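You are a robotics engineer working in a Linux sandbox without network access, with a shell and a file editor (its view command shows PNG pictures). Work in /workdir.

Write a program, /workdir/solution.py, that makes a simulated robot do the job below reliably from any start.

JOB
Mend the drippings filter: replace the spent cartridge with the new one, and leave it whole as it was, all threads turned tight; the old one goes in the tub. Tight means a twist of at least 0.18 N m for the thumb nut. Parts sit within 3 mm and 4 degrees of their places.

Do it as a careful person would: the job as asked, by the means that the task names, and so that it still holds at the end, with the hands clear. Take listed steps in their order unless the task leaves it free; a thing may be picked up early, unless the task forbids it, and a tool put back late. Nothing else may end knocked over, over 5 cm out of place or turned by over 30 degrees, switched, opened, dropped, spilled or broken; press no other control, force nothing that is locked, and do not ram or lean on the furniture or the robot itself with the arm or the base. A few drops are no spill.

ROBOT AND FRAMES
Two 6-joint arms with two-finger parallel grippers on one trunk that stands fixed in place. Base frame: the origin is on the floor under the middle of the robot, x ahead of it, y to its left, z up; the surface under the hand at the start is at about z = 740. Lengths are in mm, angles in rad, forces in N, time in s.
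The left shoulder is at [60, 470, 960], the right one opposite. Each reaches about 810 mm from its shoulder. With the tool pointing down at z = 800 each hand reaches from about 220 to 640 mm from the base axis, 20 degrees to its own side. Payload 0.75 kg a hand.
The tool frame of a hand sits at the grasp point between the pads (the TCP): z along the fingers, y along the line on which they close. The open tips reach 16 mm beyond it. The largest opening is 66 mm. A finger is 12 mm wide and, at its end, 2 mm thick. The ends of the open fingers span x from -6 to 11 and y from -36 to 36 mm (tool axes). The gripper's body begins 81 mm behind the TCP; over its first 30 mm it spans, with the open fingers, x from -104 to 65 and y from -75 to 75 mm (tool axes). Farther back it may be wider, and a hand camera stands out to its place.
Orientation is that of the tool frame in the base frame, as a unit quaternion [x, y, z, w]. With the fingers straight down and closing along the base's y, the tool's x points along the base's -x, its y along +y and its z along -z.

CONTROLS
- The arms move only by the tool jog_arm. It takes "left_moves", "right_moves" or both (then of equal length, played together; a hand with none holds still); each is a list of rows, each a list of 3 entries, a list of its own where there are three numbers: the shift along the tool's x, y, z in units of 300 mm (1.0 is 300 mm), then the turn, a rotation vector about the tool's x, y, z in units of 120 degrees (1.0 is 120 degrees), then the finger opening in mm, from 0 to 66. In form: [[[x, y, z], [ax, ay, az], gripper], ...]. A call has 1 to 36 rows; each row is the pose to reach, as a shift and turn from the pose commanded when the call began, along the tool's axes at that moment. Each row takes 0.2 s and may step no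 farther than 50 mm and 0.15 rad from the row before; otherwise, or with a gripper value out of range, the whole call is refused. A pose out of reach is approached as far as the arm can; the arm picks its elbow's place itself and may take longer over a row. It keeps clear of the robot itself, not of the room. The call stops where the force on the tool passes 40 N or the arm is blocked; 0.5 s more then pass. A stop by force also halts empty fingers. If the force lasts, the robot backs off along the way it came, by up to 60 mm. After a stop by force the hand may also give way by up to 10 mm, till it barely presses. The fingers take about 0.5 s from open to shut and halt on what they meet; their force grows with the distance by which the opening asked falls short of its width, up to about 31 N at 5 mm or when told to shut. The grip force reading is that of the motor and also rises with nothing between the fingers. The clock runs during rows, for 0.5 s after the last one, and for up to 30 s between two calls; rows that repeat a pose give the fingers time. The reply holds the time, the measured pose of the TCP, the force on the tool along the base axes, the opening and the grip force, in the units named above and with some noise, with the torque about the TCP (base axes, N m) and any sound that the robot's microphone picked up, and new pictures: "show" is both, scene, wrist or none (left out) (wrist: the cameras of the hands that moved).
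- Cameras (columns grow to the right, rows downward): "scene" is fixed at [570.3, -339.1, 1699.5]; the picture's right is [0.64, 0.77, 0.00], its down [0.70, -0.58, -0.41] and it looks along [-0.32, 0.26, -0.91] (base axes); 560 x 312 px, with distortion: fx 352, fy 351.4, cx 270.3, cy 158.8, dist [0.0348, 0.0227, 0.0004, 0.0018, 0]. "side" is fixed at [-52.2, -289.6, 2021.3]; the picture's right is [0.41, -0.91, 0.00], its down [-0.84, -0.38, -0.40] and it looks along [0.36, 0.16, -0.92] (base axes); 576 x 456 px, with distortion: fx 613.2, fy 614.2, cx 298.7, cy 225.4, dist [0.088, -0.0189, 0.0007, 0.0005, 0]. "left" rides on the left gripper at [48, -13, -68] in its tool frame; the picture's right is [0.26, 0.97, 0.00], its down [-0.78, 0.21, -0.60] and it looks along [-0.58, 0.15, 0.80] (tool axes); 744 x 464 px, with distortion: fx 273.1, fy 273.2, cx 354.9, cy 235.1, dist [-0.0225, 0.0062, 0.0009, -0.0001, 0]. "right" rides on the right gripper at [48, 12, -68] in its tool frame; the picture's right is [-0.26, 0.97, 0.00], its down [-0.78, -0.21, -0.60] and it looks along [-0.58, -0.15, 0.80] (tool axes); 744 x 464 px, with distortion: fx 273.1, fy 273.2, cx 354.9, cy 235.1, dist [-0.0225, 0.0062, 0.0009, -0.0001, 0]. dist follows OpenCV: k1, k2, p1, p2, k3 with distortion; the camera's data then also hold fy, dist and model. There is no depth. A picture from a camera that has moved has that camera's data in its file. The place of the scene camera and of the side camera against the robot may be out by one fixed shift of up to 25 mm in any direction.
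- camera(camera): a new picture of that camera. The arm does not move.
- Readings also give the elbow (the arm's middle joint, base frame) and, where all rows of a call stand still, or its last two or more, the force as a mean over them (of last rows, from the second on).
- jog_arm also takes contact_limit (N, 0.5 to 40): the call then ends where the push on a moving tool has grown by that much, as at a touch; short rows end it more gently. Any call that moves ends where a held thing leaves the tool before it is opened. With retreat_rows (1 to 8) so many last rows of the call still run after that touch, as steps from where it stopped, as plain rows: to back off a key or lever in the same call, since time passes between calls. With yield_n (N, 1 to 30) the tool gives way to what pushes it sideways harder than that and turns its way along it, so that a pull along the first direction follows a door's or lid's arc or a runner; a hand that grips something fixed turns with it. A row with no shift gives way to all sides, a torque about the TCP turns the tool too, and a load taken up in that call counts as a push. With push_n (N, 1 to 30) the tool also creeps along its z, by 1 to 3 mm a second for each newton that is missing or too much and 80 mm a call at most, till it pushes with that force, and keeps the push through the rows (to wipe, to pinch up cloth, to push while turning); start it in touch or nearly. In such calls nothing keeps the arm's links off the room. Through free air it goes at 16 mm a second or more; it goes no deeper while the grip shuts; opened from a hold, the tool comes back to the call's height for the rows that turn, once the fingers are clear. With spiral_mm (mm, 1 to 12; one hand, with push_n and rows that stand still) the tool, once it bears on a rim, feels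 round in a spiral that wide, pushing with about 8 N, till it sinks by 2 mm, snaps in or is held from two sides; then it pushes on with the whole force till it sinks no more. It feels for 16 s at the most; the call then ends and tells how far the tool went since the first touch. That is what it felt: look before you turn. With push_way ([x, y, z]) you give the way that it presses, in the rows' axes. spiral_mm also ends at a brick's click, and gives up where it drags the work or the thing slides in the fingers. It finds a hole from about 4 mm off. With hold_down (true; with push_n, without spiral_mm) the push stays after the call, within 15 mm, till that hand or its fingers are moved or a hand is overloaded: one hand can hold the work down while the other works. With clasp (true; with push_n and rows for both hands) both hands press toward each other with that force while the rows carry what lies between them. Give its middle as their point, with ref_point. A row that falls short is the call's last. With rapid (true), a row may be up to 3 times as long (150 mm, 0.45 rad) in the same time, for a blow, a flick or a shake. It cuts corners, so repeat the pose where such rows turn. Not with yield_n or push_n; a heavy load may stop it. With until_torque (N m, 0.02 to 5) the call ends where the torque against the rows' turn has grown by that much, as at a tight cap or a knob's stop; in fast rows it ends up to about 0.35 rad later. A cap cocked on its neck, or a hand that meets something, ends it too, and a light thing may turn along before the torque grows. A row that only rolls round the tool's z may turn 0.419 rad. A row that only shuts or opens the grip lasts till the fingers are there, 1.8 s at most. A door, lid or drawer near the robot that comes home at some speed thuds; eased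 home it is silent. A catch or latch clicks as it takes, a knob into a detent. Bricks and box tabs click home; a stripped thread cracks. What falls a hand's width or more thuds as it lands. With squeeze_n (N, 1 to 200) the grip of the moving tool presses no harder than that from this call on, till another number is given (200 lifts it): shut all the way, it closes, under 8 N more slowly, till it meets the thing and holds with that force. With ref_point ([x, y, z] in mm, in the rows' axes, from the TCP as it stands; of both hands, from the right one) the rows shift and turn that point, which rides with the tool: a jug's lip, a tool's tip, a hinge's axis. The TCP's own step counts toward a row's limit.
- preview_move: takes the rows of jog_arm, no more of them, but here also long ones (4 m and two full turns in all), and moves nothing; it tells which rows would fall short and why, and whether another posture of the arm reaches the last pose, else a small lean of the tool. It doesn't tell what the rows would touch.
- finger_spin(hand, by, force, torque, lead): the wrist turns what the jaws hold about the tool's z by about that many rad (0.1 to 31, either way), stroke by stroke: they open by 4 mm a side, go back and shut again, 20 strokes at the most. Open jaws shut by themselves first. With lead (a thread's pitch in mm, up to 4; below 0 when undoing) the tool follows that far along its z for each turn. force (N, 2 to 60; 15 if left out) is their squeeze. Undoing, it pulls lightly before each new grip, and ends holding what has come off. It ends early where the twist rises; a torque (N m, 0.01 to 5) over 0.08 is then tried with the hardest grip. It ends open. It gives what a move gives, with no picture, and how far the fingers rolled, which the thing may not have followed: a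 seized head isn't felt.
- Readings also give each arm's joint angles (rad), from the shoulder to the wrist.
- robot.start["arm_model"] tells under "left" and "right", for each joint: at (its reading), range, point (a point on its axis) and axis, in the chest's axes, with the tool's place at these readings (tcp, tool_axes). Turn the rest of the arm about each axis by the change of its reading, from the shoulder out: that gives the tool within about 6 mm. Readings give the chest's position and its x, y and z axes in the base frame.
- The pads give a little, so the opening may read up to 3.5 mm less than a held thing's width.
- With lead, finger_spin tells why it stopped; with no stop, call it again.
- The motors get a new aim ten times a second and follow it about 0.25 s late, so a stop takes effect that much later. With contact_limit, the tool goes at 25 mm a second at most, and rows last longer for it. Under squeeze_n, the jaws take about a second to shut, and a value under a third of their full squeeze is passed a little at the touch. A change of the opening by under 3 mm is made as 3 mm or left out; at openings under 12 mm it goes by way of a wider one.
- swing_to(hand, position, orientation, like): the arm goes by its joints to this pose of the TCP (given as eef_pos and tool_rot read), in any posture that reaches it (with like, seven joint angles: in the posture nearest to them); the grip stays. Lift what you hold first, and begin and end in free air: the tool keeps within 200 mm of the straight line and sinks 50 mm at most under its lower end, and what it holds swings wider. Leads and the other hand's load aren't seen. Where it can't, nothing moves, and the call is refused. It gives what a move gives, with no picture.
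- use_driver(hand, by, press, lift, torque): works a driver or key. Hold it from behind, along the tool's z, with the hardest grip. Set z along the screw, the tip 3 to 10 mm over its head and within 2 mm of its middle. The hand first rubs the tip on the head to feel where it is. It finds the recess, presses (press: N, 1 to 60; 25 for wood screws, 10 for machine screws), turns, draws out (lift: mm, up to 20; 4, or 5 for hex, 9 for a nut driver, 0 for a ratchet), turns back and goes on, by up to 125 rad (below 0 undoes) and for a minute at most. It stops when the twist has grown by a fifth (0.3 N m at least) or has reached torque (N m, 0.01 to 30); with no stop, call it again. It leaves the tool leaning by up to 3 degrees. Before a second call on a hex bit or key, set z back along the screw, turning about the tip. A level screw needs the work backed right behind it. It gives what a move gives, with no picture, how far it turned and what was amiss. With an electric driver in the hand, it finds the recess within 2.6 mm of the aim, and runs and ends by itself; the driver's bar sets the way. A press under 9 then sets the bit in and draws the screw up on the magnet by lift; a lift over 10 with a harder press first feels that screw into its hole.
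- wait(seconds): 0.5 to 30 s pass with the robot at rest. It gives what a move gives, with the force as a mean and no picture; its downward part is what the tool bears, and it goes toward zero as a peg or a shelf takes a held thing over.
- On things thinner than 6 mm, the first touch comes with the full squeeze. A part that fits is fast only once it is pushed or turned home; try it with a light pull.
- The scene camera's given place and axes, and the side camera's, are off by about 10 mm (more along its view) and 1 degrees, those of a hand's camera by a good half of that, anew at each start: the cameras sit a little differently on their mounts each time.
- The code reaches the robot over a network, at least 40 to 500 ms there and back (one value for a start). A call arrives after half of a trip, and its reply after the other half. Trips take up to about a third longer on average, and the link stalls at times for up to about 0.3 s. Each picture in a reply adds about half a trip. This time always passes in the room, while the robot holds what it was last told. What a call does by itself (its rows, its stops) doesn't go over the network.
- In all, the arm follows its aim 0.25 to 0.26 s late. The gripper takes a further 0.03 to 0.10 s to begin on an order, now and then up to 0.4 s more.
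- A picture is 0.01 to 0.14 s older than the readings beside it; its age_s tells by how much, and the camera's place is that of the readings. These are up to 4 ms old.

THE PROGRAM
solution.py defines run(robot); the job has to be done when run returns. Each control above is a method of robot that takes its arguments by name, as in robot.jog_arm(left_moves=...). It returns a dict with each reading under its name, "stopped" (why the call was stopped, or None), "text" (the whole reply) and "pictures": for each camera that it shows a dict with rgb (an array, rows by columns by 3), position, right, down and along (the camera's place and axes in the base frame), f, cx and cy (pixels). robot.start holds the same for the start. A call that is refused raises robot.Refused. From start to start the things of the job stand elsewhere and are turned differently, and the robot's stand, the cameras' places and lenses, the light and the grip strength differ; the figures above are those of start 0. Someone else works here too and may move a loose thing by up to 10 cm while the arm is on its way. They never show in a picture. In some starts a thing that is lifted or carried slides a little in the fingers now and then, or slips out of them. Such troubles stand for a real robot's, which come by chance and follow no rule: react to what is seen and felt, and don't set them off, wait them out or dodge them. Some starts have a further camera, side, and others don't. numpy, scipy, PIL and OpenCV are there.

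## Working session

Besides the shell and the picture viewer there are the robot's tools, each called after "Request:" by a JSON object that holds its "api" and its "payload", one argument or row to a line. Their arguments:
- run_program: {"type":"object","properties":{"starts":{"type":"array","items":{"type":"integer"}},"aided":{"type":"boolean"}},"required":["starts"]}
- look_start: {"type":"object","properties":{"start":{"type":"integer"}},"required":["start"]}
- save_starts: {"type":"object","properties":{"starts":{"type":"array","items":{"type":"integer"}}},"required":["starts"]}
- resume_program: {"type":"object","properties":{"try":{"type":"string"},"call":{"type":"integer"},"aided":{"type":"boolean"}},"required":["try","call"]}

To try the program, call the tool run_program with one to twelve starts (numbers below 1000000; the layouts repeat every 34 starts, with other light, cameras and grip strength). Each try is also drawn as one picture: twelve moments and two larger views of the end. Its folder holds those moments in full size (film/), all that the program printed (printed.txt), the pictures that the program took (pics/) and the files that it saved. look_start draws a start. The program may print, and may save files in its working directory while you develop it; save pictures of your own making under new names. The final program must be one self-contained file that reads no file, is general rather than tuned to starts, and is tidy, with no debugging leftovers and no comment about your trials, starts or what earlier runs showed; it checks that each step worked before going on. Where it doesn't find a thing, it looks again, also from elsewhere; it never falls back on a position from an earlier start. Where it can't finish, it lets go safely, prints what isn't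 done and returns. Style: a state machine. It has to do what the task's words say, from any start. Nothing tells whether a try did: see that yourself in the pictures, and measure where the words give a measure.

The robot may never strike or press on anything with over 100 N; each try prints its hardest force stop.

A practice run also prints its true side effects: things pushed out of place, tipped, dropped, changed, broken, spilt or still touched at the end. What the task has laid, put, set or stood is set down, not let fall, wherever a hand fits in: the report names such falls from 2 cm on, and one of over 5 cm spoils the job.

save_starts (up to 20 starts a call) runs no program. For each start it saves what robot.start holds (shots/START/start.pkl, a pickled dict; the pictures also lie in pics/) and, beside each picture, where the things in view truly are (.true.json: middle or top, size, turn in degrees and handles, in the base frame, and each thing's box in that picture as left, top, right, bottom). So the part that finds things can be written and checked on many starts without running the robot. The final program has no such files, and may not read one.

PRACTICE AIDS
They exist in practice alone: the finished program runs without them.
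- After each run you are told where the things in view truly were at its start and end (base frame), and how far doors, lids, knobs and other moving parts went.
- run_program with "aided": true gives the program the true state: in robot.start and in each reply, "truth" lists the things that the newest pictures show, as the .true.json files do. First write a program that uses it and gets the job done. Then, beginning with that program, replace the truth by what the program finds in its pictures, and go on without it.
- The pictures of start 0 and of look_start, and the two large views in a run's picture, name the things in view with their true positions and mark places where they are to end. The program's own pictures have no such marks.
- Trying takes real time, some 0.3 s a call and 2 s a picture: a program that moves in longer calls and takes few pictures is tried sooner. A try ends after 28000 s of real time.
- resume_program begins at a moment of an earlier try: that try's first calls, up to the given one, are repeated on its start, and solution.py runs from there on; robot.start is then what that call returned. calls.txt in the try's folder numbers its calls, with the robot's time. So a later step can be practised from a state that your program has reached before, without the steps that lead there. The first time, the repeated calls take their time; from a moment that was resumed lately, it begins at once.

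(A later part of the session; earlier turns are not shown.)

```bash
cd /workdir && ls && wc -l src/* && cat src/10_vision.py
```

```text
base.py
bx.py
bx.sh
dev.py
ex.py
fing.py
fing2.py
geo.py
lg.sh
mont.py
pics
runs
shots
solution.py
src
start0
t1.py
t2.py
t3.py
t4.py
t5.py
t6.py
t7.py
t8.py
t9.py
tmp
tplan.py
  421 src/10_vision.py
  347 src/20_arm.py
  159 src/30_parts.py
  171 src/40_world.py
   29 src/90_dev.py
 1127 total
import itertools
import math
from dataclasses import dataclass
from enum import Enum, auto

import cv2
import numpy as np
from scipy.optimize import least_squares
from scipy.spatial.transform import Rotation

UP = np.array([0.0, 0.0, 1.0])


# ------------------------------------------------------------------ geometry

def unit(v):
    v = np.asarray(v, float)
    return v / np.linalg.norm(v, axis=-1, keepdims=True)


def turn(vector):
    """Rotation matrix of a rotation vector."""
    return Rotation.from_rotvec(vector).as_matrix()


def turn_of(matrix):
    """Rotation vector of a rotation matrix."""
    return Rotation.from_matrix(matrix).as_rotvec()


def swing(a, b):
    """The least rotation that takes direction a to direction b."""
    axis = np.cross(a, b)
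    size = np.linalg.norm(axis)
    return turn(axis / size * math.atan2(size, np.dot(a, b))) if size > 1e-9 else np.eye(3)


def degrees_between(a, b):
    return math.degrees(math.atan2(np.linalg.norm(np.cross(a, b)), np.dot(a, b)))


def across(axis):
    """Two unit vectors square to an axis and to each other."""
    u = unit(np.cross(axis, [1.0, 0, 0] if abs(axis[0]) < 0.8 else [0, 1.0, 0]))
    return u, np.cross(axis, u)


@dataclass
class Frame:
    """A position and axes (as columns)."""
    p: np.ndarray
    R: np.ndarray

    def __matmul__(self, other):
        if isinstance(other, Axis):
            return Axis(self.p + self.R @ other.p, self.R @ other.a)
        return Frame(self.p + self.R @ other.p, self.R @ other.R)

    def inverse(self):
        return Frame(-self.R.T @ self.p, self.R.T)

    def shifted(self, by):
        return Frame(self.p + np.asarray(by, float), self.R)


@dataclass
class Axis:
    """Where a round part is: the middle of its foot and its upward direction."""
    p: np.ndarray
    a: np.ndarray

    def at(self, height):
        return self.p + height * self.a

    def raised(self, height):
        return Axis(self.at(height), self.a)


# ------------------------------------------------------------------ pictures

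class View:
    """A picture with its lens, taken from a given frame (columns: right, down, along)."""

    def __init__(self, picture, frame=None):
        self.rgb = np.ascontiguousarray(picture["rgb"])
        self.height, self.width = self.rgb.shape[:2]
        self.focal = np.array([picture["f"], picture.get("fy", picture["f"])], float)
        self.centre = np.array([picture["cx"], picture["cy"]], float)
        self.dist = np.array(picture.get("dist", np.zeros(5)), float)
        if frame is None:
            axes = np.array([picture["right"], picture["down"], picture["along"]], float).T
            frame = Frame(np.array(picture["position"], float), turn(turn_of(axes)))
        self.frame = frame
        self.hidden = np.zeros((self.height, self.width), np.uint8)
        light = np.percentile(self.rgb, 80)
        self.tone = np.sqrt(cv2.GaussianBlur(self.rgb.astype(np.float32), (0, 0), 0.7) / light + 0.04)
        self.tone = self.tone.astype(np.float32)
        self._slopes = {}

    def project(self, points):
        q = (np.asarray(points, float) - self.frame.p) @ self.frame.R
        depth = np.maximum(q[..., 2], 1.0)
        x, y = np.clip(q[..., 0] / depth, -3, 3), np.clip(q[..., 1] / depth, -3, 3)
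        k1, k2, p1, p2, k3 = self.dist
        s = x * x + y * y
        gain = 1 + s * (k1 + s * (k2 + s * k3))
        return np.stack([x * gain + 2 * p1 * x * y + p2 * (s + 2 * x * x),
                         y * gain + 2 * p2 * x * y + p1 * (s + 2 * y * y)], -1) * self.focal + self.centre

    def rays(self, pixels):
        lens = np.array([[self.focal[0], 0, self.centre[0]], [0, self.focal[1], self.centre[1]], [0, 0, 1]])
        flat = cv2.undistortPoints(np.asarray(pixels, float).reshape(-1, 1, 2), lens, self.dist).reshape(-1, 2)
        return unit(np.c_[flat, np.ones(len(flat))] @ self.frame.R.T)

    def on_level(self, pixels, z):
        rays = self.rays(pixels)
        return self.frame.p + rays * ((z - self.frame.p[2]) / np.minimum(rays[:, 2:], -1e-3))

    def shows(self, pixels, margin=3):
        u, v = np.round(pixels[..., 0]).astype(int), np.round(pixels[..., 1]).astype(int)
        inside = (u >= margin) & (u < self.width - margin) & (v >= margin) & (v < self.height - margin)
        return inside & (self.hidden[np.clip(v, 0, self.height - 1), np.clip(u, 0, self.width - 1)] == 0)

    def covers(self, points, farthest=650):
        """Which points lie in the picture, near enough to be made out."""
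        way = points - self.frame.p
        return self.shows(self.project(points)) & (way @ self.frame.R[:, 2] > 30) & (np.linalg.norm(way, axis=-1) < farthest)

    def tint(self):
        """How much bluer (above 0) or yellower (below 0) each pixel is than the room."""
        rgb = cv2.GaussianBlur(self.rgb.astype(np.float32), (0, 0), 1.5) + 6
        blue, bright = np.log(rgb[..., 2] / rgb[..., 0]), rgb.sum(2)
        return blue - np.median(blue[bright >= np.median(bright)])

    def hide(self, corners, grow=5):
        """Marks the outline of a convex body as not showing the scene."""
        outline = cv2.convexHull(np.round(self.project(corners)).astype(np.int32))
        cv2.fillConvexPoly(self.hidden, outline, 1)
        cv2.polylines(self.hidden, [outline], True, 1, grow)

    @staticmethod
    def sample(image, pixels):
        flat = pixels.reshape(-1, 2).astype(np.float32)
        count = len(flat)
        flat = np.resize(flat, ((count // 1000 + 1) * 1000, 2)).reshape(-1, 1000, 2)
        found = cv2.remap(image, flat, None, cv2.INTER_LINEAR, borderMode=cv2.BORDER_REPLICATE)
        return found.reshape((-1,) + image.shape[2:])[:count].reshape(pixels.shape[:-1] + image.shape[2:])

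    def slopes(self, blur):
        """Structure tensor of the colour slopes: xx, xy, yy."""
        if blur not in self._slopes:
            gx = cv2.Sobel(self.tone, cv2.CV_32F, 1, 0, scale=0.125)
            gy = cv2.Sobel(self.tone, cv2.CV_32F, 0, 1, scale=0.125)
            tensor = np.dstack([(gx * gx).mean(2), (gx * gy).mean(2), (gy * gy).mean(2)])
            size = tensor[..., 0] + tensor[..., 2]
            tensor = tensor / (size + EDGE_SLOPE ** 2)[..., None]
            tensor[self.hidden > 0] = 0
            self._slopes[blur] = cv2.GaussianBlur(tensor, (0, 0), blur) if blur else tensor
        return self._slopes[blur]

    def edge_score(self, pixels, normals, blur):
        """How much of an edge square to each normal lies at each pixel, from -1 to 1."""
        t = self.sample(self.slopes(blur), pixels)
        nx, ny = normals[..., 0], normals[..., 1]
        return (t[..., 0] - t[..., 2]) * (nx * nx - ny * ny) + 4 * t[..., 1] * nx * ny

    def find_edges(self, pixels, normals, reach, brighter=False):
        """Offset and slope of the likeliest edge along each normal."""
        steps = np.arange(-reach - 1, reach + 1.01, 0.5)
        profile = self.sample(self.tone, pixels[:, None] + normals[:, None] * steps[:, None])
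        change = profile[:, 2:] - profile[:, :-2]
        slope = change.mean(2) if brighter else np.sqrt((change ** 2).mean(2))
        low, mid, high = slope[:, :-2], slope[:, 1:-1], slope[:, 2:]
        steps = steps[2:-2]
        merit = (mid >= low) * (mid > high) * np.sqrt(np.maximum(mid, 0)) * np.exp(-0.5 * (steps / reach * 1.3) ** 2)
        best = (np.arange(len(pixels)), merit.argmax(1))
        shift = 0.25 * (low[best] - high[best]) / np.minimum(low[best] - 2 * mid[best] + high[best], -1e-6)
        return steps[best[1]] + np.clip(shift, -0.5, 0.5), mid[best] * (merit[best] > 0)

    def normals(self, points, tangents):
        pixels = self.project(points)
        along = unit(self.project(points + 0.1 * tangents) - pixels + 1e-9)
        return pixels, np.stack([-along[..., 1], along[..., 0]], -1)


EDGE_SLOPE = 0.015

# ------------------------------------------------- the fingers in a hand's camera

# Straight outline edges of the finger on the tool's +y side (y counts from its pad).
FINGER_EDGES = (((14.31, 13.9, -12), (9.08, 2.69, 14), 20),
                ((7.5, 0, 15.62), (1.0, -0.1, 15.41), 10),
                ((-2.22, 0.25, 12), (-13.89, 3.5, -20), 20),
                ((-13.89, 3.5, -20), (-22.99, 6.01, -45), 12))
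FINGER_BODIES = (np.array([(9, 0, 15.8), (-1, 0, 15.8), (9, 2.2, 15.8), (20, 5.5, -40), (20, 25, -40),
                           (-26, 6, -55), (-26, 25, -55)], float),
                 np.array([(x, y, z) for y in (5.5, 25) for x, z in
                           ((20, -40), (26, -44), (30, -51), (29, -58), (23, -64), (22, -70), (-26, -55))], float))


def finger_points(points, gap, side):
    return (points + [0, gap / 2, 0]) * [1, side, 1]


def finger_outline(gap):
    """Points of both fingers' outlines with tangents that leave the finger on one side."""
    points, tangents = [], []
    for side in (-1, 1):
        for start, end, count in FINGER_EDGES:
            points.append(finger_points(np.linspace(start, end, count), gap, side))
            tangents.append(np.tile(unit(np.subtract(end, start)) * [side, 1, side], (count, 1)))
    return np.vstack(points), np.vstack(tangents)


def find_mount(nominal, shots):
    """The camera's true frame on its gripper, from pictures of the fingers at known openings."""
    views = [(View(picture, nominal), finger_outline(gap)) for picture, gap in shots]

    def mount(v):
        return Frame(nominal.p + v[:3], turn(np.radians(v[3:])) @ nominal.R)

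    view, (points, tangents) = views[0]
    grey = cv2.GaussianBlur(view.tone.mean(2), (0, 0), 2)
    grid = np.mgrid[-15:15.1:1.5, -15:15.1:1.5, -15:15.1:1.5].reshape(3, -1).T
    pixels, normals = view.normals(points[::2] - grid[:, None], tangents[::2])
    contrast = view.sample(grey, pixels + 3 * normals) - view.sample(grey, pixels - 3 * normals)
    v = np.r_[grid[np.clip(contrast, 0, 0.25).sum(1).argmax()], 0, 0, 0]
    for reach in (8, 5, 3, 2, 2):
        found = []
        for view, (points, tangents) in views:
            view.frame = mount(v)
            pixels, normals = view.normals(points, tangents)
            offset, slope = view.find_edges(pixels, normals, reach, brighter=True)
            good = (slope > 0.02) & view.shows(pixels)
            found.append((view, points[good], (pixels + normals * offset[:, None])[good], normals[good]))

        def misses(v):
            out = []
            for view, points, edges, normals in found:
                view.frame = mount(v)
                out.append(((view.project(points) - edges) * normals).sum(1) / 0.4)
            return np.concatenate(out + [v / [6, 6, 6, 0.5, 0.5, 0.5]])

        v = least_squares(misses, v, loss="cauchy", f_scale=reach / 2).x
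    return mount(v), np.sum(np.abs(misses(v)[:-6]) < 2) / sum(len(outline[0]) for _, outline in views)


# ------------------------------------------------------------------ round parts

@dataclass(frozen=True)
class Shape:
    """A turned part. Edges: (radius, height); walls: (radius, foot, top); solids: (bore, radius, foot, top)."""
    edges: tuple
    walls: tuple = ()
    solids: tuple = ()

    def raised(self, by):
        return Shape(tuple((r, z + by) for r, z in self.edges),
                     tuple((r, a + by, b + by) for r, a, b in self.walls),
                     tuple((i, r, a + by, b + by) for i, r, a, b in self.solids))

    def bulk(self):
        """The shape as something that only hides what lies behind it."""
        return Shape((), (), self.solids)

    def __add__(self, other):
        return Shape(self.edges + other.edges, self.walls + other.walls, self.solids + other.solids)

    def covers(self, place, points, eye, grow=0.0):
        """Which points this shape hides from an eye."""
        start, way = points - place.p, eye - points
        z0, dz = start @ place.a, way @ place.a
        dz = np.where(np.abs(dz) < 1e-6, 1e-6, dz)
        flat0, flat = start - z0[:, None] * place.a, way - dz[:, None] * place.a
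        nearest = -(flat0 * flat).sum(1) / ((flat * flat).sum(1) + 1e-9)
        covered = np.zeros(len(points), bool)
        for bore, radius, foot, top in self.solids:
            ends = np.array([(foot - grow - z0) / dz, (top + grow - z0) / dz])
            first, last = np.maximum(ends.min(0), 0), np.minimum(ends.max(0), 1)
            r_first, r_last, r_least = (np.linalg.norm(flat0 + t[:, None] * flat, axis=1)
                                        for t in (first, last, np.clip(nearest, first, last)))
            covered |= (first < last) & (r_least < radius + grow) & (np.maximum(r_first, r_last) > bore - grow)
        return covered

    def outline(self, place, view, others=(), spacing=4.0):
        """Points and tangents of the edges that a view shows."""
        u, v = across(place.a)
        to_eye = view.frame.p - place.p
        step = spacing * np.linalg.norm(view.frame.p - place.at(self.edges[0][1])) / view.focal[0]
        points, tangents = [], []
        for radius, z in self.edges:
            angle = np.linspace(0, 2 * np.pi, int(np.clip(2 * np.pi * radius / step, 20, 160)), endpoint=False)
            cos, sin = np.cos(angle)[:, None], np.sin(angle)[:, None]
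            points.append(place.at(z) + radius * (cos * u + sin * v))
            tangents.append(cos * v - sin * u)
        flat = to_eye - (to_eye @ place.a) * place.a
        distance = np.linalg.norm(flat)
        for radius, foot, top in self.walls:
            if distance > 1.1 * radius:
                cos = radius / distance
                slant = distance / np.linalg.norm(to_eye - foot * place.a)
                heights = np.linspace(foot, top, int(np.clip((top - foot) * slant / step, 2, 40)) + 2)[1:-1]
                for side in (-1, 1):
                    out = cos * unit(flat) + side * math.sqrt(1 - cos * cos) * np.cross(place.a, unit(flat))
                    points.append(place.p + radius * out + heights[:, None] * place.a)
                    tangents.append(np.tile(place.a, (len(heights), 1)))
        points, tangents = np.vstack(points), np.vstack(tangents)
        seen = ~self.covers(place, points, view.frame.p, -0.3) & ((points - view.frame.p) @ view.frame.R[:, 2] > 15)
        for shape, other in others:
            seen &= ~shape.covers(other, points, view.frame.p, 1.0)
        return points[seen], tangents[seen]


@dataclass
class Fit:
    place: Axis
    share: float
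    count: int
    spread: np.ndarray = None

    @property
    def good(self):
        return self.share > 0.45 and self.count >= 25


def refine(shape, place, views, expected, loose, tilt, others=(), reaches=(5, 3, 2, 1.5)):
    """Pulls a part's place onto the edges. It is expected within loose mm and tilt degrees of a place."""
    pivot = shape.edges[0][1]
    firm = np.r_[np.ones(3) / loose, np.ones(2) / math.radians(tilt)]
    for reach in reaches:
        u, v = across(place.a)
        middle = place.at(pivot)
        rows, misses, weights, count = [], [], [], 0
        for view in views:
            points, tangents = shape.outline(place, view, others)
            pixels, normals = view.normals(points, tangents)
            seen = view.shows(pixels)
            if seen.sum() < 4:
                continue
            points, pixels, normals = points[seen], pixels[seen], normals[seen]
            offset, slope = view.find_edges(pixels, normals, reach)
            moves = list(np.eye(3)) + [np.cross(u, points - middle), np.cross(v, points - middle)]
            rows.append(np.array([((view.project(points + 1e-3 * m) - pixels) * normals).sum(1) * 1e3 for m in moves]).T)
            misses.append(offset)
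            aligned = view.edge_score(pixels + normals * offset[:, None], normals, 0.8) > 0.08
            weights.append(slope ** 2 / (slope ** 2 + EDGE_SLOPE ** 2) * aligned)
            count += len(points)
        if count < 8:
            return Fit(place, 0.0, 0)
        rows, misses, weights = np.vstack(rows), np.concatenate(misses), np.concatenate(weights)
        lean = np.cross(place.a, expected.a)
        pull = np.r_[expected.at(pivot) - middle, lean @ u, lean @ v]
        step = np.zeros(5)
        for scale in (reach, reach / 2, reach / 3, reach / 3):
            trust = weights / (1 + ((misses - rows @ step) / scale) ** 2) ** 2
            normal = rows.T @ (rows * trust[:, None]) + np.diag(firm ** 2)
            step = np.linalg.solve(normal, rows.T @ (trust * misses) + firm ** 2 * pull)
        axis = turn(step[3] * u + step[4] * v) @ place.a
        place = Axis(middle + step[:3] - pivot * axis, axis)
    agreeing = weights / (1 + ((misses - rows @ step) / 0.8) ** 4)
    return Fit(place, float(agreeing.mean()), count, np.sqrt(np.diag(np.linalg.inv(normal))))


def locate(shape, expected, view, within, tilt, others=(), tries=5):
    """Searches a view for a part that lies within so many mm (level, up) of the expected place."""
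    within = np.broadcast_to(np.asarray(within, float), 2)
    pivot = expected.at(shape.edges[0][1])
    pixel = np.linalg.norm(pivot - view.frame.p) / view.focal[0]
    step = max(2.0 * pixel, within[0] / 16)
    level = np.arange(-math.floor(within[0] / step), math.floor(within[0] / step) + 1) * step
    lifts = np.linspace(-within[1], within[1], 2 * min(round(within[1] / step / 1.5), 5) + 1) * (within[1] > step)
    u, v = across(expected.a)
    grid = np.array([a * u + b * v + c * expected.a for a in level for b in level for c in lifts
                     if math.hypot(a, b) <= within[0] + step / 2])
    points, tangents = shape.outline(expected, view, others)
    if len(points) < 8:
        return Fit(expected, 0.0, 0)
    pick = slice(None, None, max(1, len(points) // 140))
    _, normals = view.normals(points[pick], tangents[pick])
    pixels = view.project(points[pick] + grid[:, None])
    seen = view.shows(pixels)
    score = (view.edge_score(pixels, normals, round(0.6 * step / pixel, 1)) * seen).sum(1) / (seen.sum(1) + 0.3 * seen.shape[1])
    fits = []
    for _ in range(tries):
        best = score.argmax()
        if score[best] < 0:
            break
        guess = Axis(expected.p + grid[best], expected.a)
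        fits.append(refine(shape, guess, [view], expected, np.r_[within[0], within[0], within[1]], tilt, others,
                           (max(5, 1.5 * step / pixel), 4, 3, 2, 1.5)))
        score[np.linalg.norm(grid - grid[best], axis=1) < 2.6 * step] = -1
    most = max([fit.count for fit in fits] + [1])
    return max(fits, key=lambda fit: fit.share * min(1, fit.count / most / 0.7), default=Fit(expected, 0.0, 0))


def scan(shape, view, level, others=(), tries=5):
    """The likeliest places, in all that a view shows, of a part that stands on a level."""
    radius, height = shape.edges[0]
    grid = level_grid(level + height).reshape(-1, 3)
    grid = grid[view.covers(grid)]
    if not len(grid):
        return []
    angle = np.linspace(0, 2 * np.pi, 24, endpoint=False)
    out = np.c_[np.cos(angle), np.sin(angle), 0 * angle]
    pixels, normals = view.normals(grid[:, None] + radius * out, np.cross(UP, out))
    score = (view.edge_score(pixels, normals, 1.5) * view.shows(pixels)).mean(1)
    fits = []
    for _ in range(tries):
        guess = Axis(grid[score.argmax()] - height * UP, UP)
        fits.append(refine(shape, guess, [view], guess, np.array([8, 8, 4]), 1.5, others, (7, 5, 3, 2, 1.5)))
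        score[np.linalg.norm(grid - guess.at(height), axis=1) < 15] = -1
    return fits


def level_grid(z):
    """Points over the whole working area at a height, CELL mm apart."""
    x, y = np.mgrid[120:720:CELL, -600:600:CELL]
    return np.dstack([x, y, np.full(x.shape, z)])


CELL = 4.0
```

```bash
cd /workdir && cat src/20_arm.py
```

```text
# ------------------------------------------------------------------ the arms

def pointing(yaw, lean=0.0):
    """Tool axes with the fingers down, their tips leant toward yaw and the camera behind (degrees)."""
    return turn(np.multiply.outer(np.radians(yaw), UP)) @ turn([0, -math.radians(lean), 0]) @ np.diag([-1.0, 1.0, -1.0])


def between(a, b, step, degrees):
    """Frames on the straight way from a to b, with b as the last."""
    rotation = turn_of(a.R.T @ b.R)
    count = max(1, math.ceil(max(np.linalg.norm(b.p - a.p) / step, math.degrees(np.linalg.norm(rotation)) / degrees)))
    return [Frame(a.p + (b.p - a.p) * k / count, a.R @ turn(rotation * k / count)) for k in range(1, count + 1)]


def beyond(excess, scale):
    """A cost that sets in where a limit is passed."""
    return (np.maximum(excess, 0) / scale) ** 2


class Chain:
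    """The six joints of an arm: waist, shoulder, elbow, forearm roll, wrist pitch, wrist roll."""

    def __init__(self, model, chest):
        self.used = [j for j, axis in enumerate(model["axis"]) if any(axis)]
        self.at = np.array(model["at"])[self.used]
        self.range = np.array(model["range"])[self.used]
        self.points = np.array(model["point"])[self.used] @ chest.R.T + chest.p
        self.axes = unit(np.array(model["axis"])[self.used]) @ chest.R.T
        self.tool = chest @ Frame(np.array(model["tcp"]), turn(turn_of(np.array(model["tool_axes"]).T)))
        self.shoulder = self.points[1]
        upper = self.points[2] - self.shoulder
        self.upper, self.fore = np.linalg.norm(upper), np.linalg.norm(self.points[4] - self.points[2])
        self.hand = np.linalg.norm(self.tool.p - self.points[4])
        self.lowest = math.atan2(upper[2], np.cross(self.axes[1], UP) @ upper) + self.at[1] - self.range[1, 1]

    def links(self, q):
        """The tool's frame, and each joint's point and axis."""
        frame, points, axes = Frame(np.zeros(3), np.eye(3)), [], []
        for point, axis, R in zip(self.points, self.axes, turn(self.axes * (q - self.at)[:, None])):
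            points.append(frame.p + frame.R @ point)
            axes.append(frame.R @ axis)
            frame = frame @ Frame(point - R @ point, R)
        return frame @ self.tool, np.array(points), np.array(axes)

    def forward(self, q):
        return self.links(q)[0]

    def jacobian(self, q, point=None):
        """Shift of a point that rides with the tool (the TCP if left out) and the tool's turn, per joint."""
        tool, points, axes = self.links(q)
        return np.vstack([np.cross(axes, (tool.p if point is None else point) - points).T, axes.T])

    def weight(self, q):
        """Torque of the links' weight on each joint."""
        tool, points, axes = self.links(q)
        masses = ((2, points[1:3].mean(0), 0.8), (3, points[[2, 4]].mean(0), 0.7), (5, tool.p - 120 * tool.R[:, 2], 0.9))
        return sum(-9.81e-3 * mass * np.cross(axes, middle - points)[:, 2] * (np.arange(6) < carriers)
                   for carriers, middle, mass in masses)

    def inverse(self, goal, q):
        q = np.array(q, float)
        for _ in range(40):
            tool, points, axes = self.links(q)
            miss = np.r_[goal.p - tool.p, 200 * turn_of(goal.R @ tool.R.T)]
            if np.abs(miss).max() < 0.01:
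                break
            J = np.vstack([np.cross(axes, tool.p - points).T, 200 * axes.T])
            step = np.linalg.solve(J.T @ J + 4 * np.eye(6), J.T @ miss)
            q += step * min(1, 0.3 / np.abs(step).max())
            q[2] = max(q[2], STRAIGHT_ELBOW)
        return q

    def stretch(self, tool):
        """Distance from the shoulder to the wrist."""
        return np.linalg.norm(tool.p - self.hand * tool.R[..., 2] - self.shoulder, axis=-1)

    def strain(self, tool):
        """How awkward tool frames are: infinite where the elbow, the shoulder or the wrist would be at its end."""
        reach = tool.p - self.hand * tool.R[..., 2] - self.shoulder
        stretch, out = np.linalg.norm(reach, axis=-1), unit(reach * [1, 1, 0])
        rise = np.arcsin(reach[..., 2] / stretch)
        bend = np.arccos(np.clip(stretch / (self.upper + self.fore), 0, 1))
        spare = np.degrees(rise + bend - self.lowest)
        pitch = np.degrees(rise - bend + np.arctan2(-tool.R[..., 2, 2], (tool.R[..., 2] * out).sum(-1)))
        cost = beyond(stretch - 540, 30) + beyond(10 - spare, 5) + beyond(35 - pitch, 10)
        return np.where((stretch > FULL_STRETCH) | (spare < 3.5) | (pitch < 18), np.inf, cost)


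STRAIGHT_ELBOW = 0.27
EASY_STRETCH, FULL_STRETCH = 590, 602.5
JOINT_STEP = np.array([0.08, 0.06, 0.08, 0.12, 0.12, 0.14])
JOINT_STILL = np.radians([0.03, 0.06, 0.06, 0.1, 0.08, 0.15])
JOINT_SCATTER = np.radians([0.13, 0.25, 0.35, 0.15, 0.25, 0.2])
JOINT_GIVE = np.radians([0.3, 0.19, 0.25, 1.2, 1.0, 5.0])
NOMINAL_MOUNT = {"left": Frame(np.array([47.6, -12.5, -67.8]), turn(turn_of(np.array(
                     [[0.2565, 0.9665, 0], [-0.7755, 0.2058, -0.597], [-0.577, 0.1531, 0.8022]]).T))),
                 "right": Frame(np.array([47.6, 12.5, -67.8]), turn(turn_of(np.array(
                     [[-0.2565, 0.9665, 0], [-0.7755, -0.2058, -0.597], [-0.577, -0.1531, 0.8022]]).T)))}


class Link:
    """The robot and its newest readings."""

    def __init__(self, robot):
        self.robot, self.state = robot, dict(robot.start)

    def call(self, control, **arguments):
        reply = getattr(self.robot, control)(**arguments)
        self.state.update(reply)
        return reply


class Arm:
    """One arm, moved in true base coordinates: it allows for its joints' reading errors, sag and friction."""

    def __init__(self, link, name):
        self.link, self.name = link, name
        self.side = 1 if name == "left" else -1
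        axes = turn(turn_of(np.array(link.state["chest axes"]).T))
        self.chain = Chain(link.state["arm_model"][name], Frame(np.array(link.state["chest position"], float), axes))
        self.mount = NOMINAL_MOUNT[name]
        self.errors = np.zeros(6)
        self.opening = 66.0
        self.rest = Frame(np.array([240, 380 * self.side, 1090.0]), pointing(-15 * self.side))
        self.friction = np.zeros((2, 6))
        self.doubt = np.diag(np.r_[np.zeros(6), [0.002] * 6, [0.001] * 6] ** 2)
        self.find_aim()

    # readings

    def reading(self, what):
        return self.link.state[f"{self.name}_{what}"]

    @property
    def q(self):
        """The joints' readings, sharpened by the finer reading of the tool's position."""
        q = np.array(self.reading("joint angles"))[self.chain.used]
        J = np.vstack([self.chain.jacobian(q)[:3] / 0.1, np.eye(6) / 0.0006])
        miss = np.r_[(self.reading("eef_pos") - self.chain.forward(q).p) / 0.1, np.zeros(6)]
        return q + np.linalg.lstsq(J, miss, rcond=None)[0]

    @property
    def gap(self):
        return self.reading("finger_gap")

    @property
    def tool(self):
        return self.true_tool(self.q, self.errors)

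    def true_tool(self, q, errors):
        return self.chain.forward(q + errors + self.bend(q))

    def joints_for(self, tool, seed):
        q = self.chain.inverse(tool, seed + self.errors)
        return q - self.errors - self.bend(q)

    def bend(self, q):
        """How far the hand's weight bends the wrist beyond its readings."""
        return self.chain.weight(q) * [0, 0, 0, 0.017, 0.017, 0]

    def azimuth(self, point):
        way = point - self.chain.shoulder
        return np.degrees(np.arctan2(way[..., 1], way[..., 0]))

    def eased(self, tool):
        """A frame in free air brought into easy reach, by leaning the fingers outward or else by drawing back."""
        out = unit((tool.p - self.chain.shoulder) * [1, 1, 0])
        for _ in range(60):
            if self.chain.stretch(tool) < EASY_STRETCH:
                break
            if tool.R[:, 2] @ out < 0.55:
                tool = Frame(tool.p, turn(np.cross(out, UP) * 0.02) @ tool.R)
            else:
                tool = tool.shifted(-5 * out)
        return tool

    # seeing

    def picture(self):
        return self.send([self.aim], show="wrist")["pictures"][self.name]

    def view_of(self, picture):
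        tool = self.tool
        view = View(picture, tool @ self.mount)
        for side in (-1, 1):
            for body in FINGER_BODIES:
                view.hide(finger_points(body, self.gap, side) @ tool.R.T + tool.p)
        return view

    def look(self):
        return self.view_of(self.picture())

    def facing(self, point, yaw, lean, far):
        """The tool frame from which the camera sees a point between the fingers, far mm off."""
        R = pointing(yaw, lean)
        return Frame(point - unit(R @ [-48, 0, 85]) * far - R @ self.mount.p, R)

    # the aim: the joint angles that the motors have been told, which the robot doesn't report

    def dead_band(self, q):
        """How far each joint's aim leads it when it turns down, and when it turns up."""
        weight = self.chain.weight(q)
        middle = -weight * np.radians([0, 0.19, 0.105, 0.8, 0.5, 0]) + self.friction[0]
        half = np.radians([0.14, 0.51 + 0.09 * abs(weight[1]), 0.44, 0.05, 0.22, 0.16]) + self.friction[1]
        return np.array([middle - half, middle + half])

    def lead(self, q, way):
        low, high = self.dead_band(q)
        return (low + high) / 2 + way * (high - low) / 2

    def find_aim(self):
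        """Guesses the aim anew, after the robot has set it by itself."""
        q = self.q
        self.aim = q + self.lead(q, 0)
        spread = self.chain.jacobian(q, self.chain.shoulder) * (self.lead(q, 1) - self.lead(q, 0) + 0.003)
        self.doubt[:6], self.doubt[:, :6] = 0, 0
        self.doubt[:6, :6] = spread @ spread.T

    def learn_aim(self, way):
        """A Kalman step on the aim and the dead bands, from where the joints that turned came to rest."""
        q, moved = self.q, way != 0
        to_joints = np.linalg.inv(self.chain.jacobian(self.aim, self.chain.shoulder))
        H = np.hstack([-to_joints, np.eye(6), np.diag(way)])[moved]
        self.doubt += np.diag(np.r_[[0.05] * 3, [1e-4] * 3, [3e-4] * 6, [1e-4] * 6] ** 2)
        spread = H @ self.doubt @ H.T + np.diag(JOINT_SCATTER[moved] ** 2)
        limit = 2.5 * np.sqrt(np.diag(spread))
        gain = self.doubt @ H.T @ np.linalg.inv(spread)
        change = gain @ np.clip((self.aim - q - self.lead(q, way))[moved], -limit, limit)
        self.doubt -= gain @ H @ self.doubt
        self.aim = self.aim + to_joints @ change[:6]
        self.friction += change[6:].reshape(2, 6)

    # moving

    def jog(self, steps, **options):
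        rows = [[(step.p / 300).tolist(), (turned / math.radians(120)).tolist(), float(self.opening)]
                for step, turned in steps]
        return self.link.call("jog_arm", **{f"{self.name}_moves": rows}, **options)

    def send(self, aims, **options):
        """Takes the joints' aims through a list of values."""
        start, frames = self.chain.forward(self.aim), []
        for aim in aims:
            frames += between(frames[-1] if frames else start, self.chain.forward(aim), 48, 8.3)
        steps = [start.inverse() @ frame for frame in frames]
        turns = [turn_of(step.R) for step in steps]
        if len(aims) > 1 and (len(frames) > 36 or np.linalg.norm(turns, axis=1).max() > 2.8):
            reply = self.send(aims[:len(aims) // 2], **options)
            return reply if reply["stopped"] else self.send(aims[len(aims) // 2:], **options)
        reply = self.jog(zip(steps, turns), **options)
        self.aim = np.array(aims[-1])
        if reply["stopped"] or "push_n" in options:
            self.find_aim()
        return reply

    def follow(self, frames, free=True):
        """Takes the tool through frames, with each joint's aim leading it across its dead band."""
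        q = last = first = self.q
        lead, way, aims = self.aim - q, np.zeros(6), []
        for frame in frames:
            q = self.joints_for(frame, q)
            moved = np.abs(q - last) > JOINT_STILL
            way = np.where(moved, np.sign(q - last), way)
            last = np.where(moved, q, last)
            aims.append(last + np.where(way == 0, lead, self.lead(q, way)))
            aims[-1][2] = max(aims[-1][2], STRAIGHT_ELBOW)
        reply = self.send(aims)
        if free and not reply["stopped"]:
            self.learn_aim(way * (np.abs(self.q - first) > 0.004))
        return reply

    def go(self, *goals, step=35.0, free=True):
        """Straight from frame to frame, gently at both ends; False if the robot stopped on the way."""
        fine, effort, q = [], [], self.q
        for goal in goals:
            fine += between(fine[-1] if fine else self.tool, goal, step / 4, 1.7)
        for frame in fine:
            last, q = q, self.joints_for(frame, q)
            effort.append(max(1 / 4, np.abs((q - last) / JOINT_STEP).max()))
        effort = np.cumsum(effort)
        count = math.ceil(effort[-1]) + (effort[-1] > 1)
        speed = np.minimum(1, np.minimum(np.arange(count) + 1, count - np.arange(count)) / 2)
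        picks = np.searchsorted(effort, np.cumsum(speed) / speed.sum() * effort[-1] - 1e-9)
        return not self.follow([fine[k] for k in picks], free)["stopped"]

    def miss(self, goal, tip):
        """From a point that rides with the tool to where it would be with the tool at a goal."""
        tool = self.tool
        return goal.p + goal.R @ tip - tool.p - tool.R @ tip

    def nudge(self, goal, tip, loose_z=1.5):
        """A small move by the few joints that serve best, as each joint that turns adds its scatter."""
        q, tool = self.q, self.tool
        weight = 1 / np.r_[0.3, 0.3, loose_z, np.radians([0.6, 0.6, 3])]
        J = self.chain.jacobian(q + self.errors, tool.p + tool.R @ tip) * weight[:, None]
        want = np.r_[self.miss(goal, tip), turn_of(goal.R @ tool.R.T)] * weight
        choices = []
        for moving in itertools.product((0, 1), repeat=6):
            step = np.linalg.lstsq(J * moving, want, rcond=None)[0] * moving
            choices.append((np.sum((J @ step - want) ** 2) + np.sum((0.5 * J * JOINT_SCATTER * moving) ** 2), step))
        step = min(choices[1:], key=lambda choice: choice[0])[1]
        aim = q + step + self.lead(q, np.sign(step))
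        aim[2] = max(aim[2], STRAIGHT_ELBOW)
        if not self.send([aim])["stopped"]:
            self.learn_aim(np.sign(step) * (np.abs(self.q - q) > 0.002))

    def settle(self, goal, within, tip=np.zeros(3), height=1.5, tries=6):
        """Nudges the tool till a point on it is within so many mm of its goal, level and in height."""
        for attempt in range(tries + 1):
            off = self.miss(goal, tip)
            leans = degrees_between(self.tool.R[:, 2], goal.R[:, 2])
            if math.hypot(*off[:2]) < within and abs(off[2]) < height and leans < 0.6 + 0.6 * within:
                return True
            if attempt < tries:
                self.nudge(goal, tip, 0.3 * height / within)
        return False

    def press(self, q, newtons):
        """Holds the joints about q and bears down on what the tool touches."""
        torque = self.chain.jacobian(q)[2] * -newtons / 1000
        aim = q + JOINT_GIVE * torque + self.lead(q, np.sign(torque) * (np.abs(torque) > 0.3))
        aim[5] = self.aim[5]
        return self.send([(aim + self.aim) / 2, aim])

    def relax(self):
        """Takes all strain out of the joints, so that nothing springs when the fingers open."""
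        q = self.q
        return self.send([q + self.lead(q, 0)])

    def roll(self, to, step=0.41, **options):
        """Turns the last joint alone to an angle."""
        by = to - self.aim[5]
        count = max(1, math.ceil(abs(by) / step))
        about = np.sign(self.chain.links(self.aim)[2][5] @ self.chain.forward(self.aim).R[:, 2]) * UP
        still = Frame(np.zeros(3), np.eye(3))
        reply = self.jog([(still, about * by * k / count) for k in range(1, count + 1)], **options)
        self.aim = np.r_[self.aim[:5], to]
        if reply["stopped"]:
            self.find_aim()
        return reply

    def grip(self, opening, squeeze=200):
        self.opening = opening
        self.send([self.aim] * 2, squeeze_n=squeeze)
        return self.gap
```

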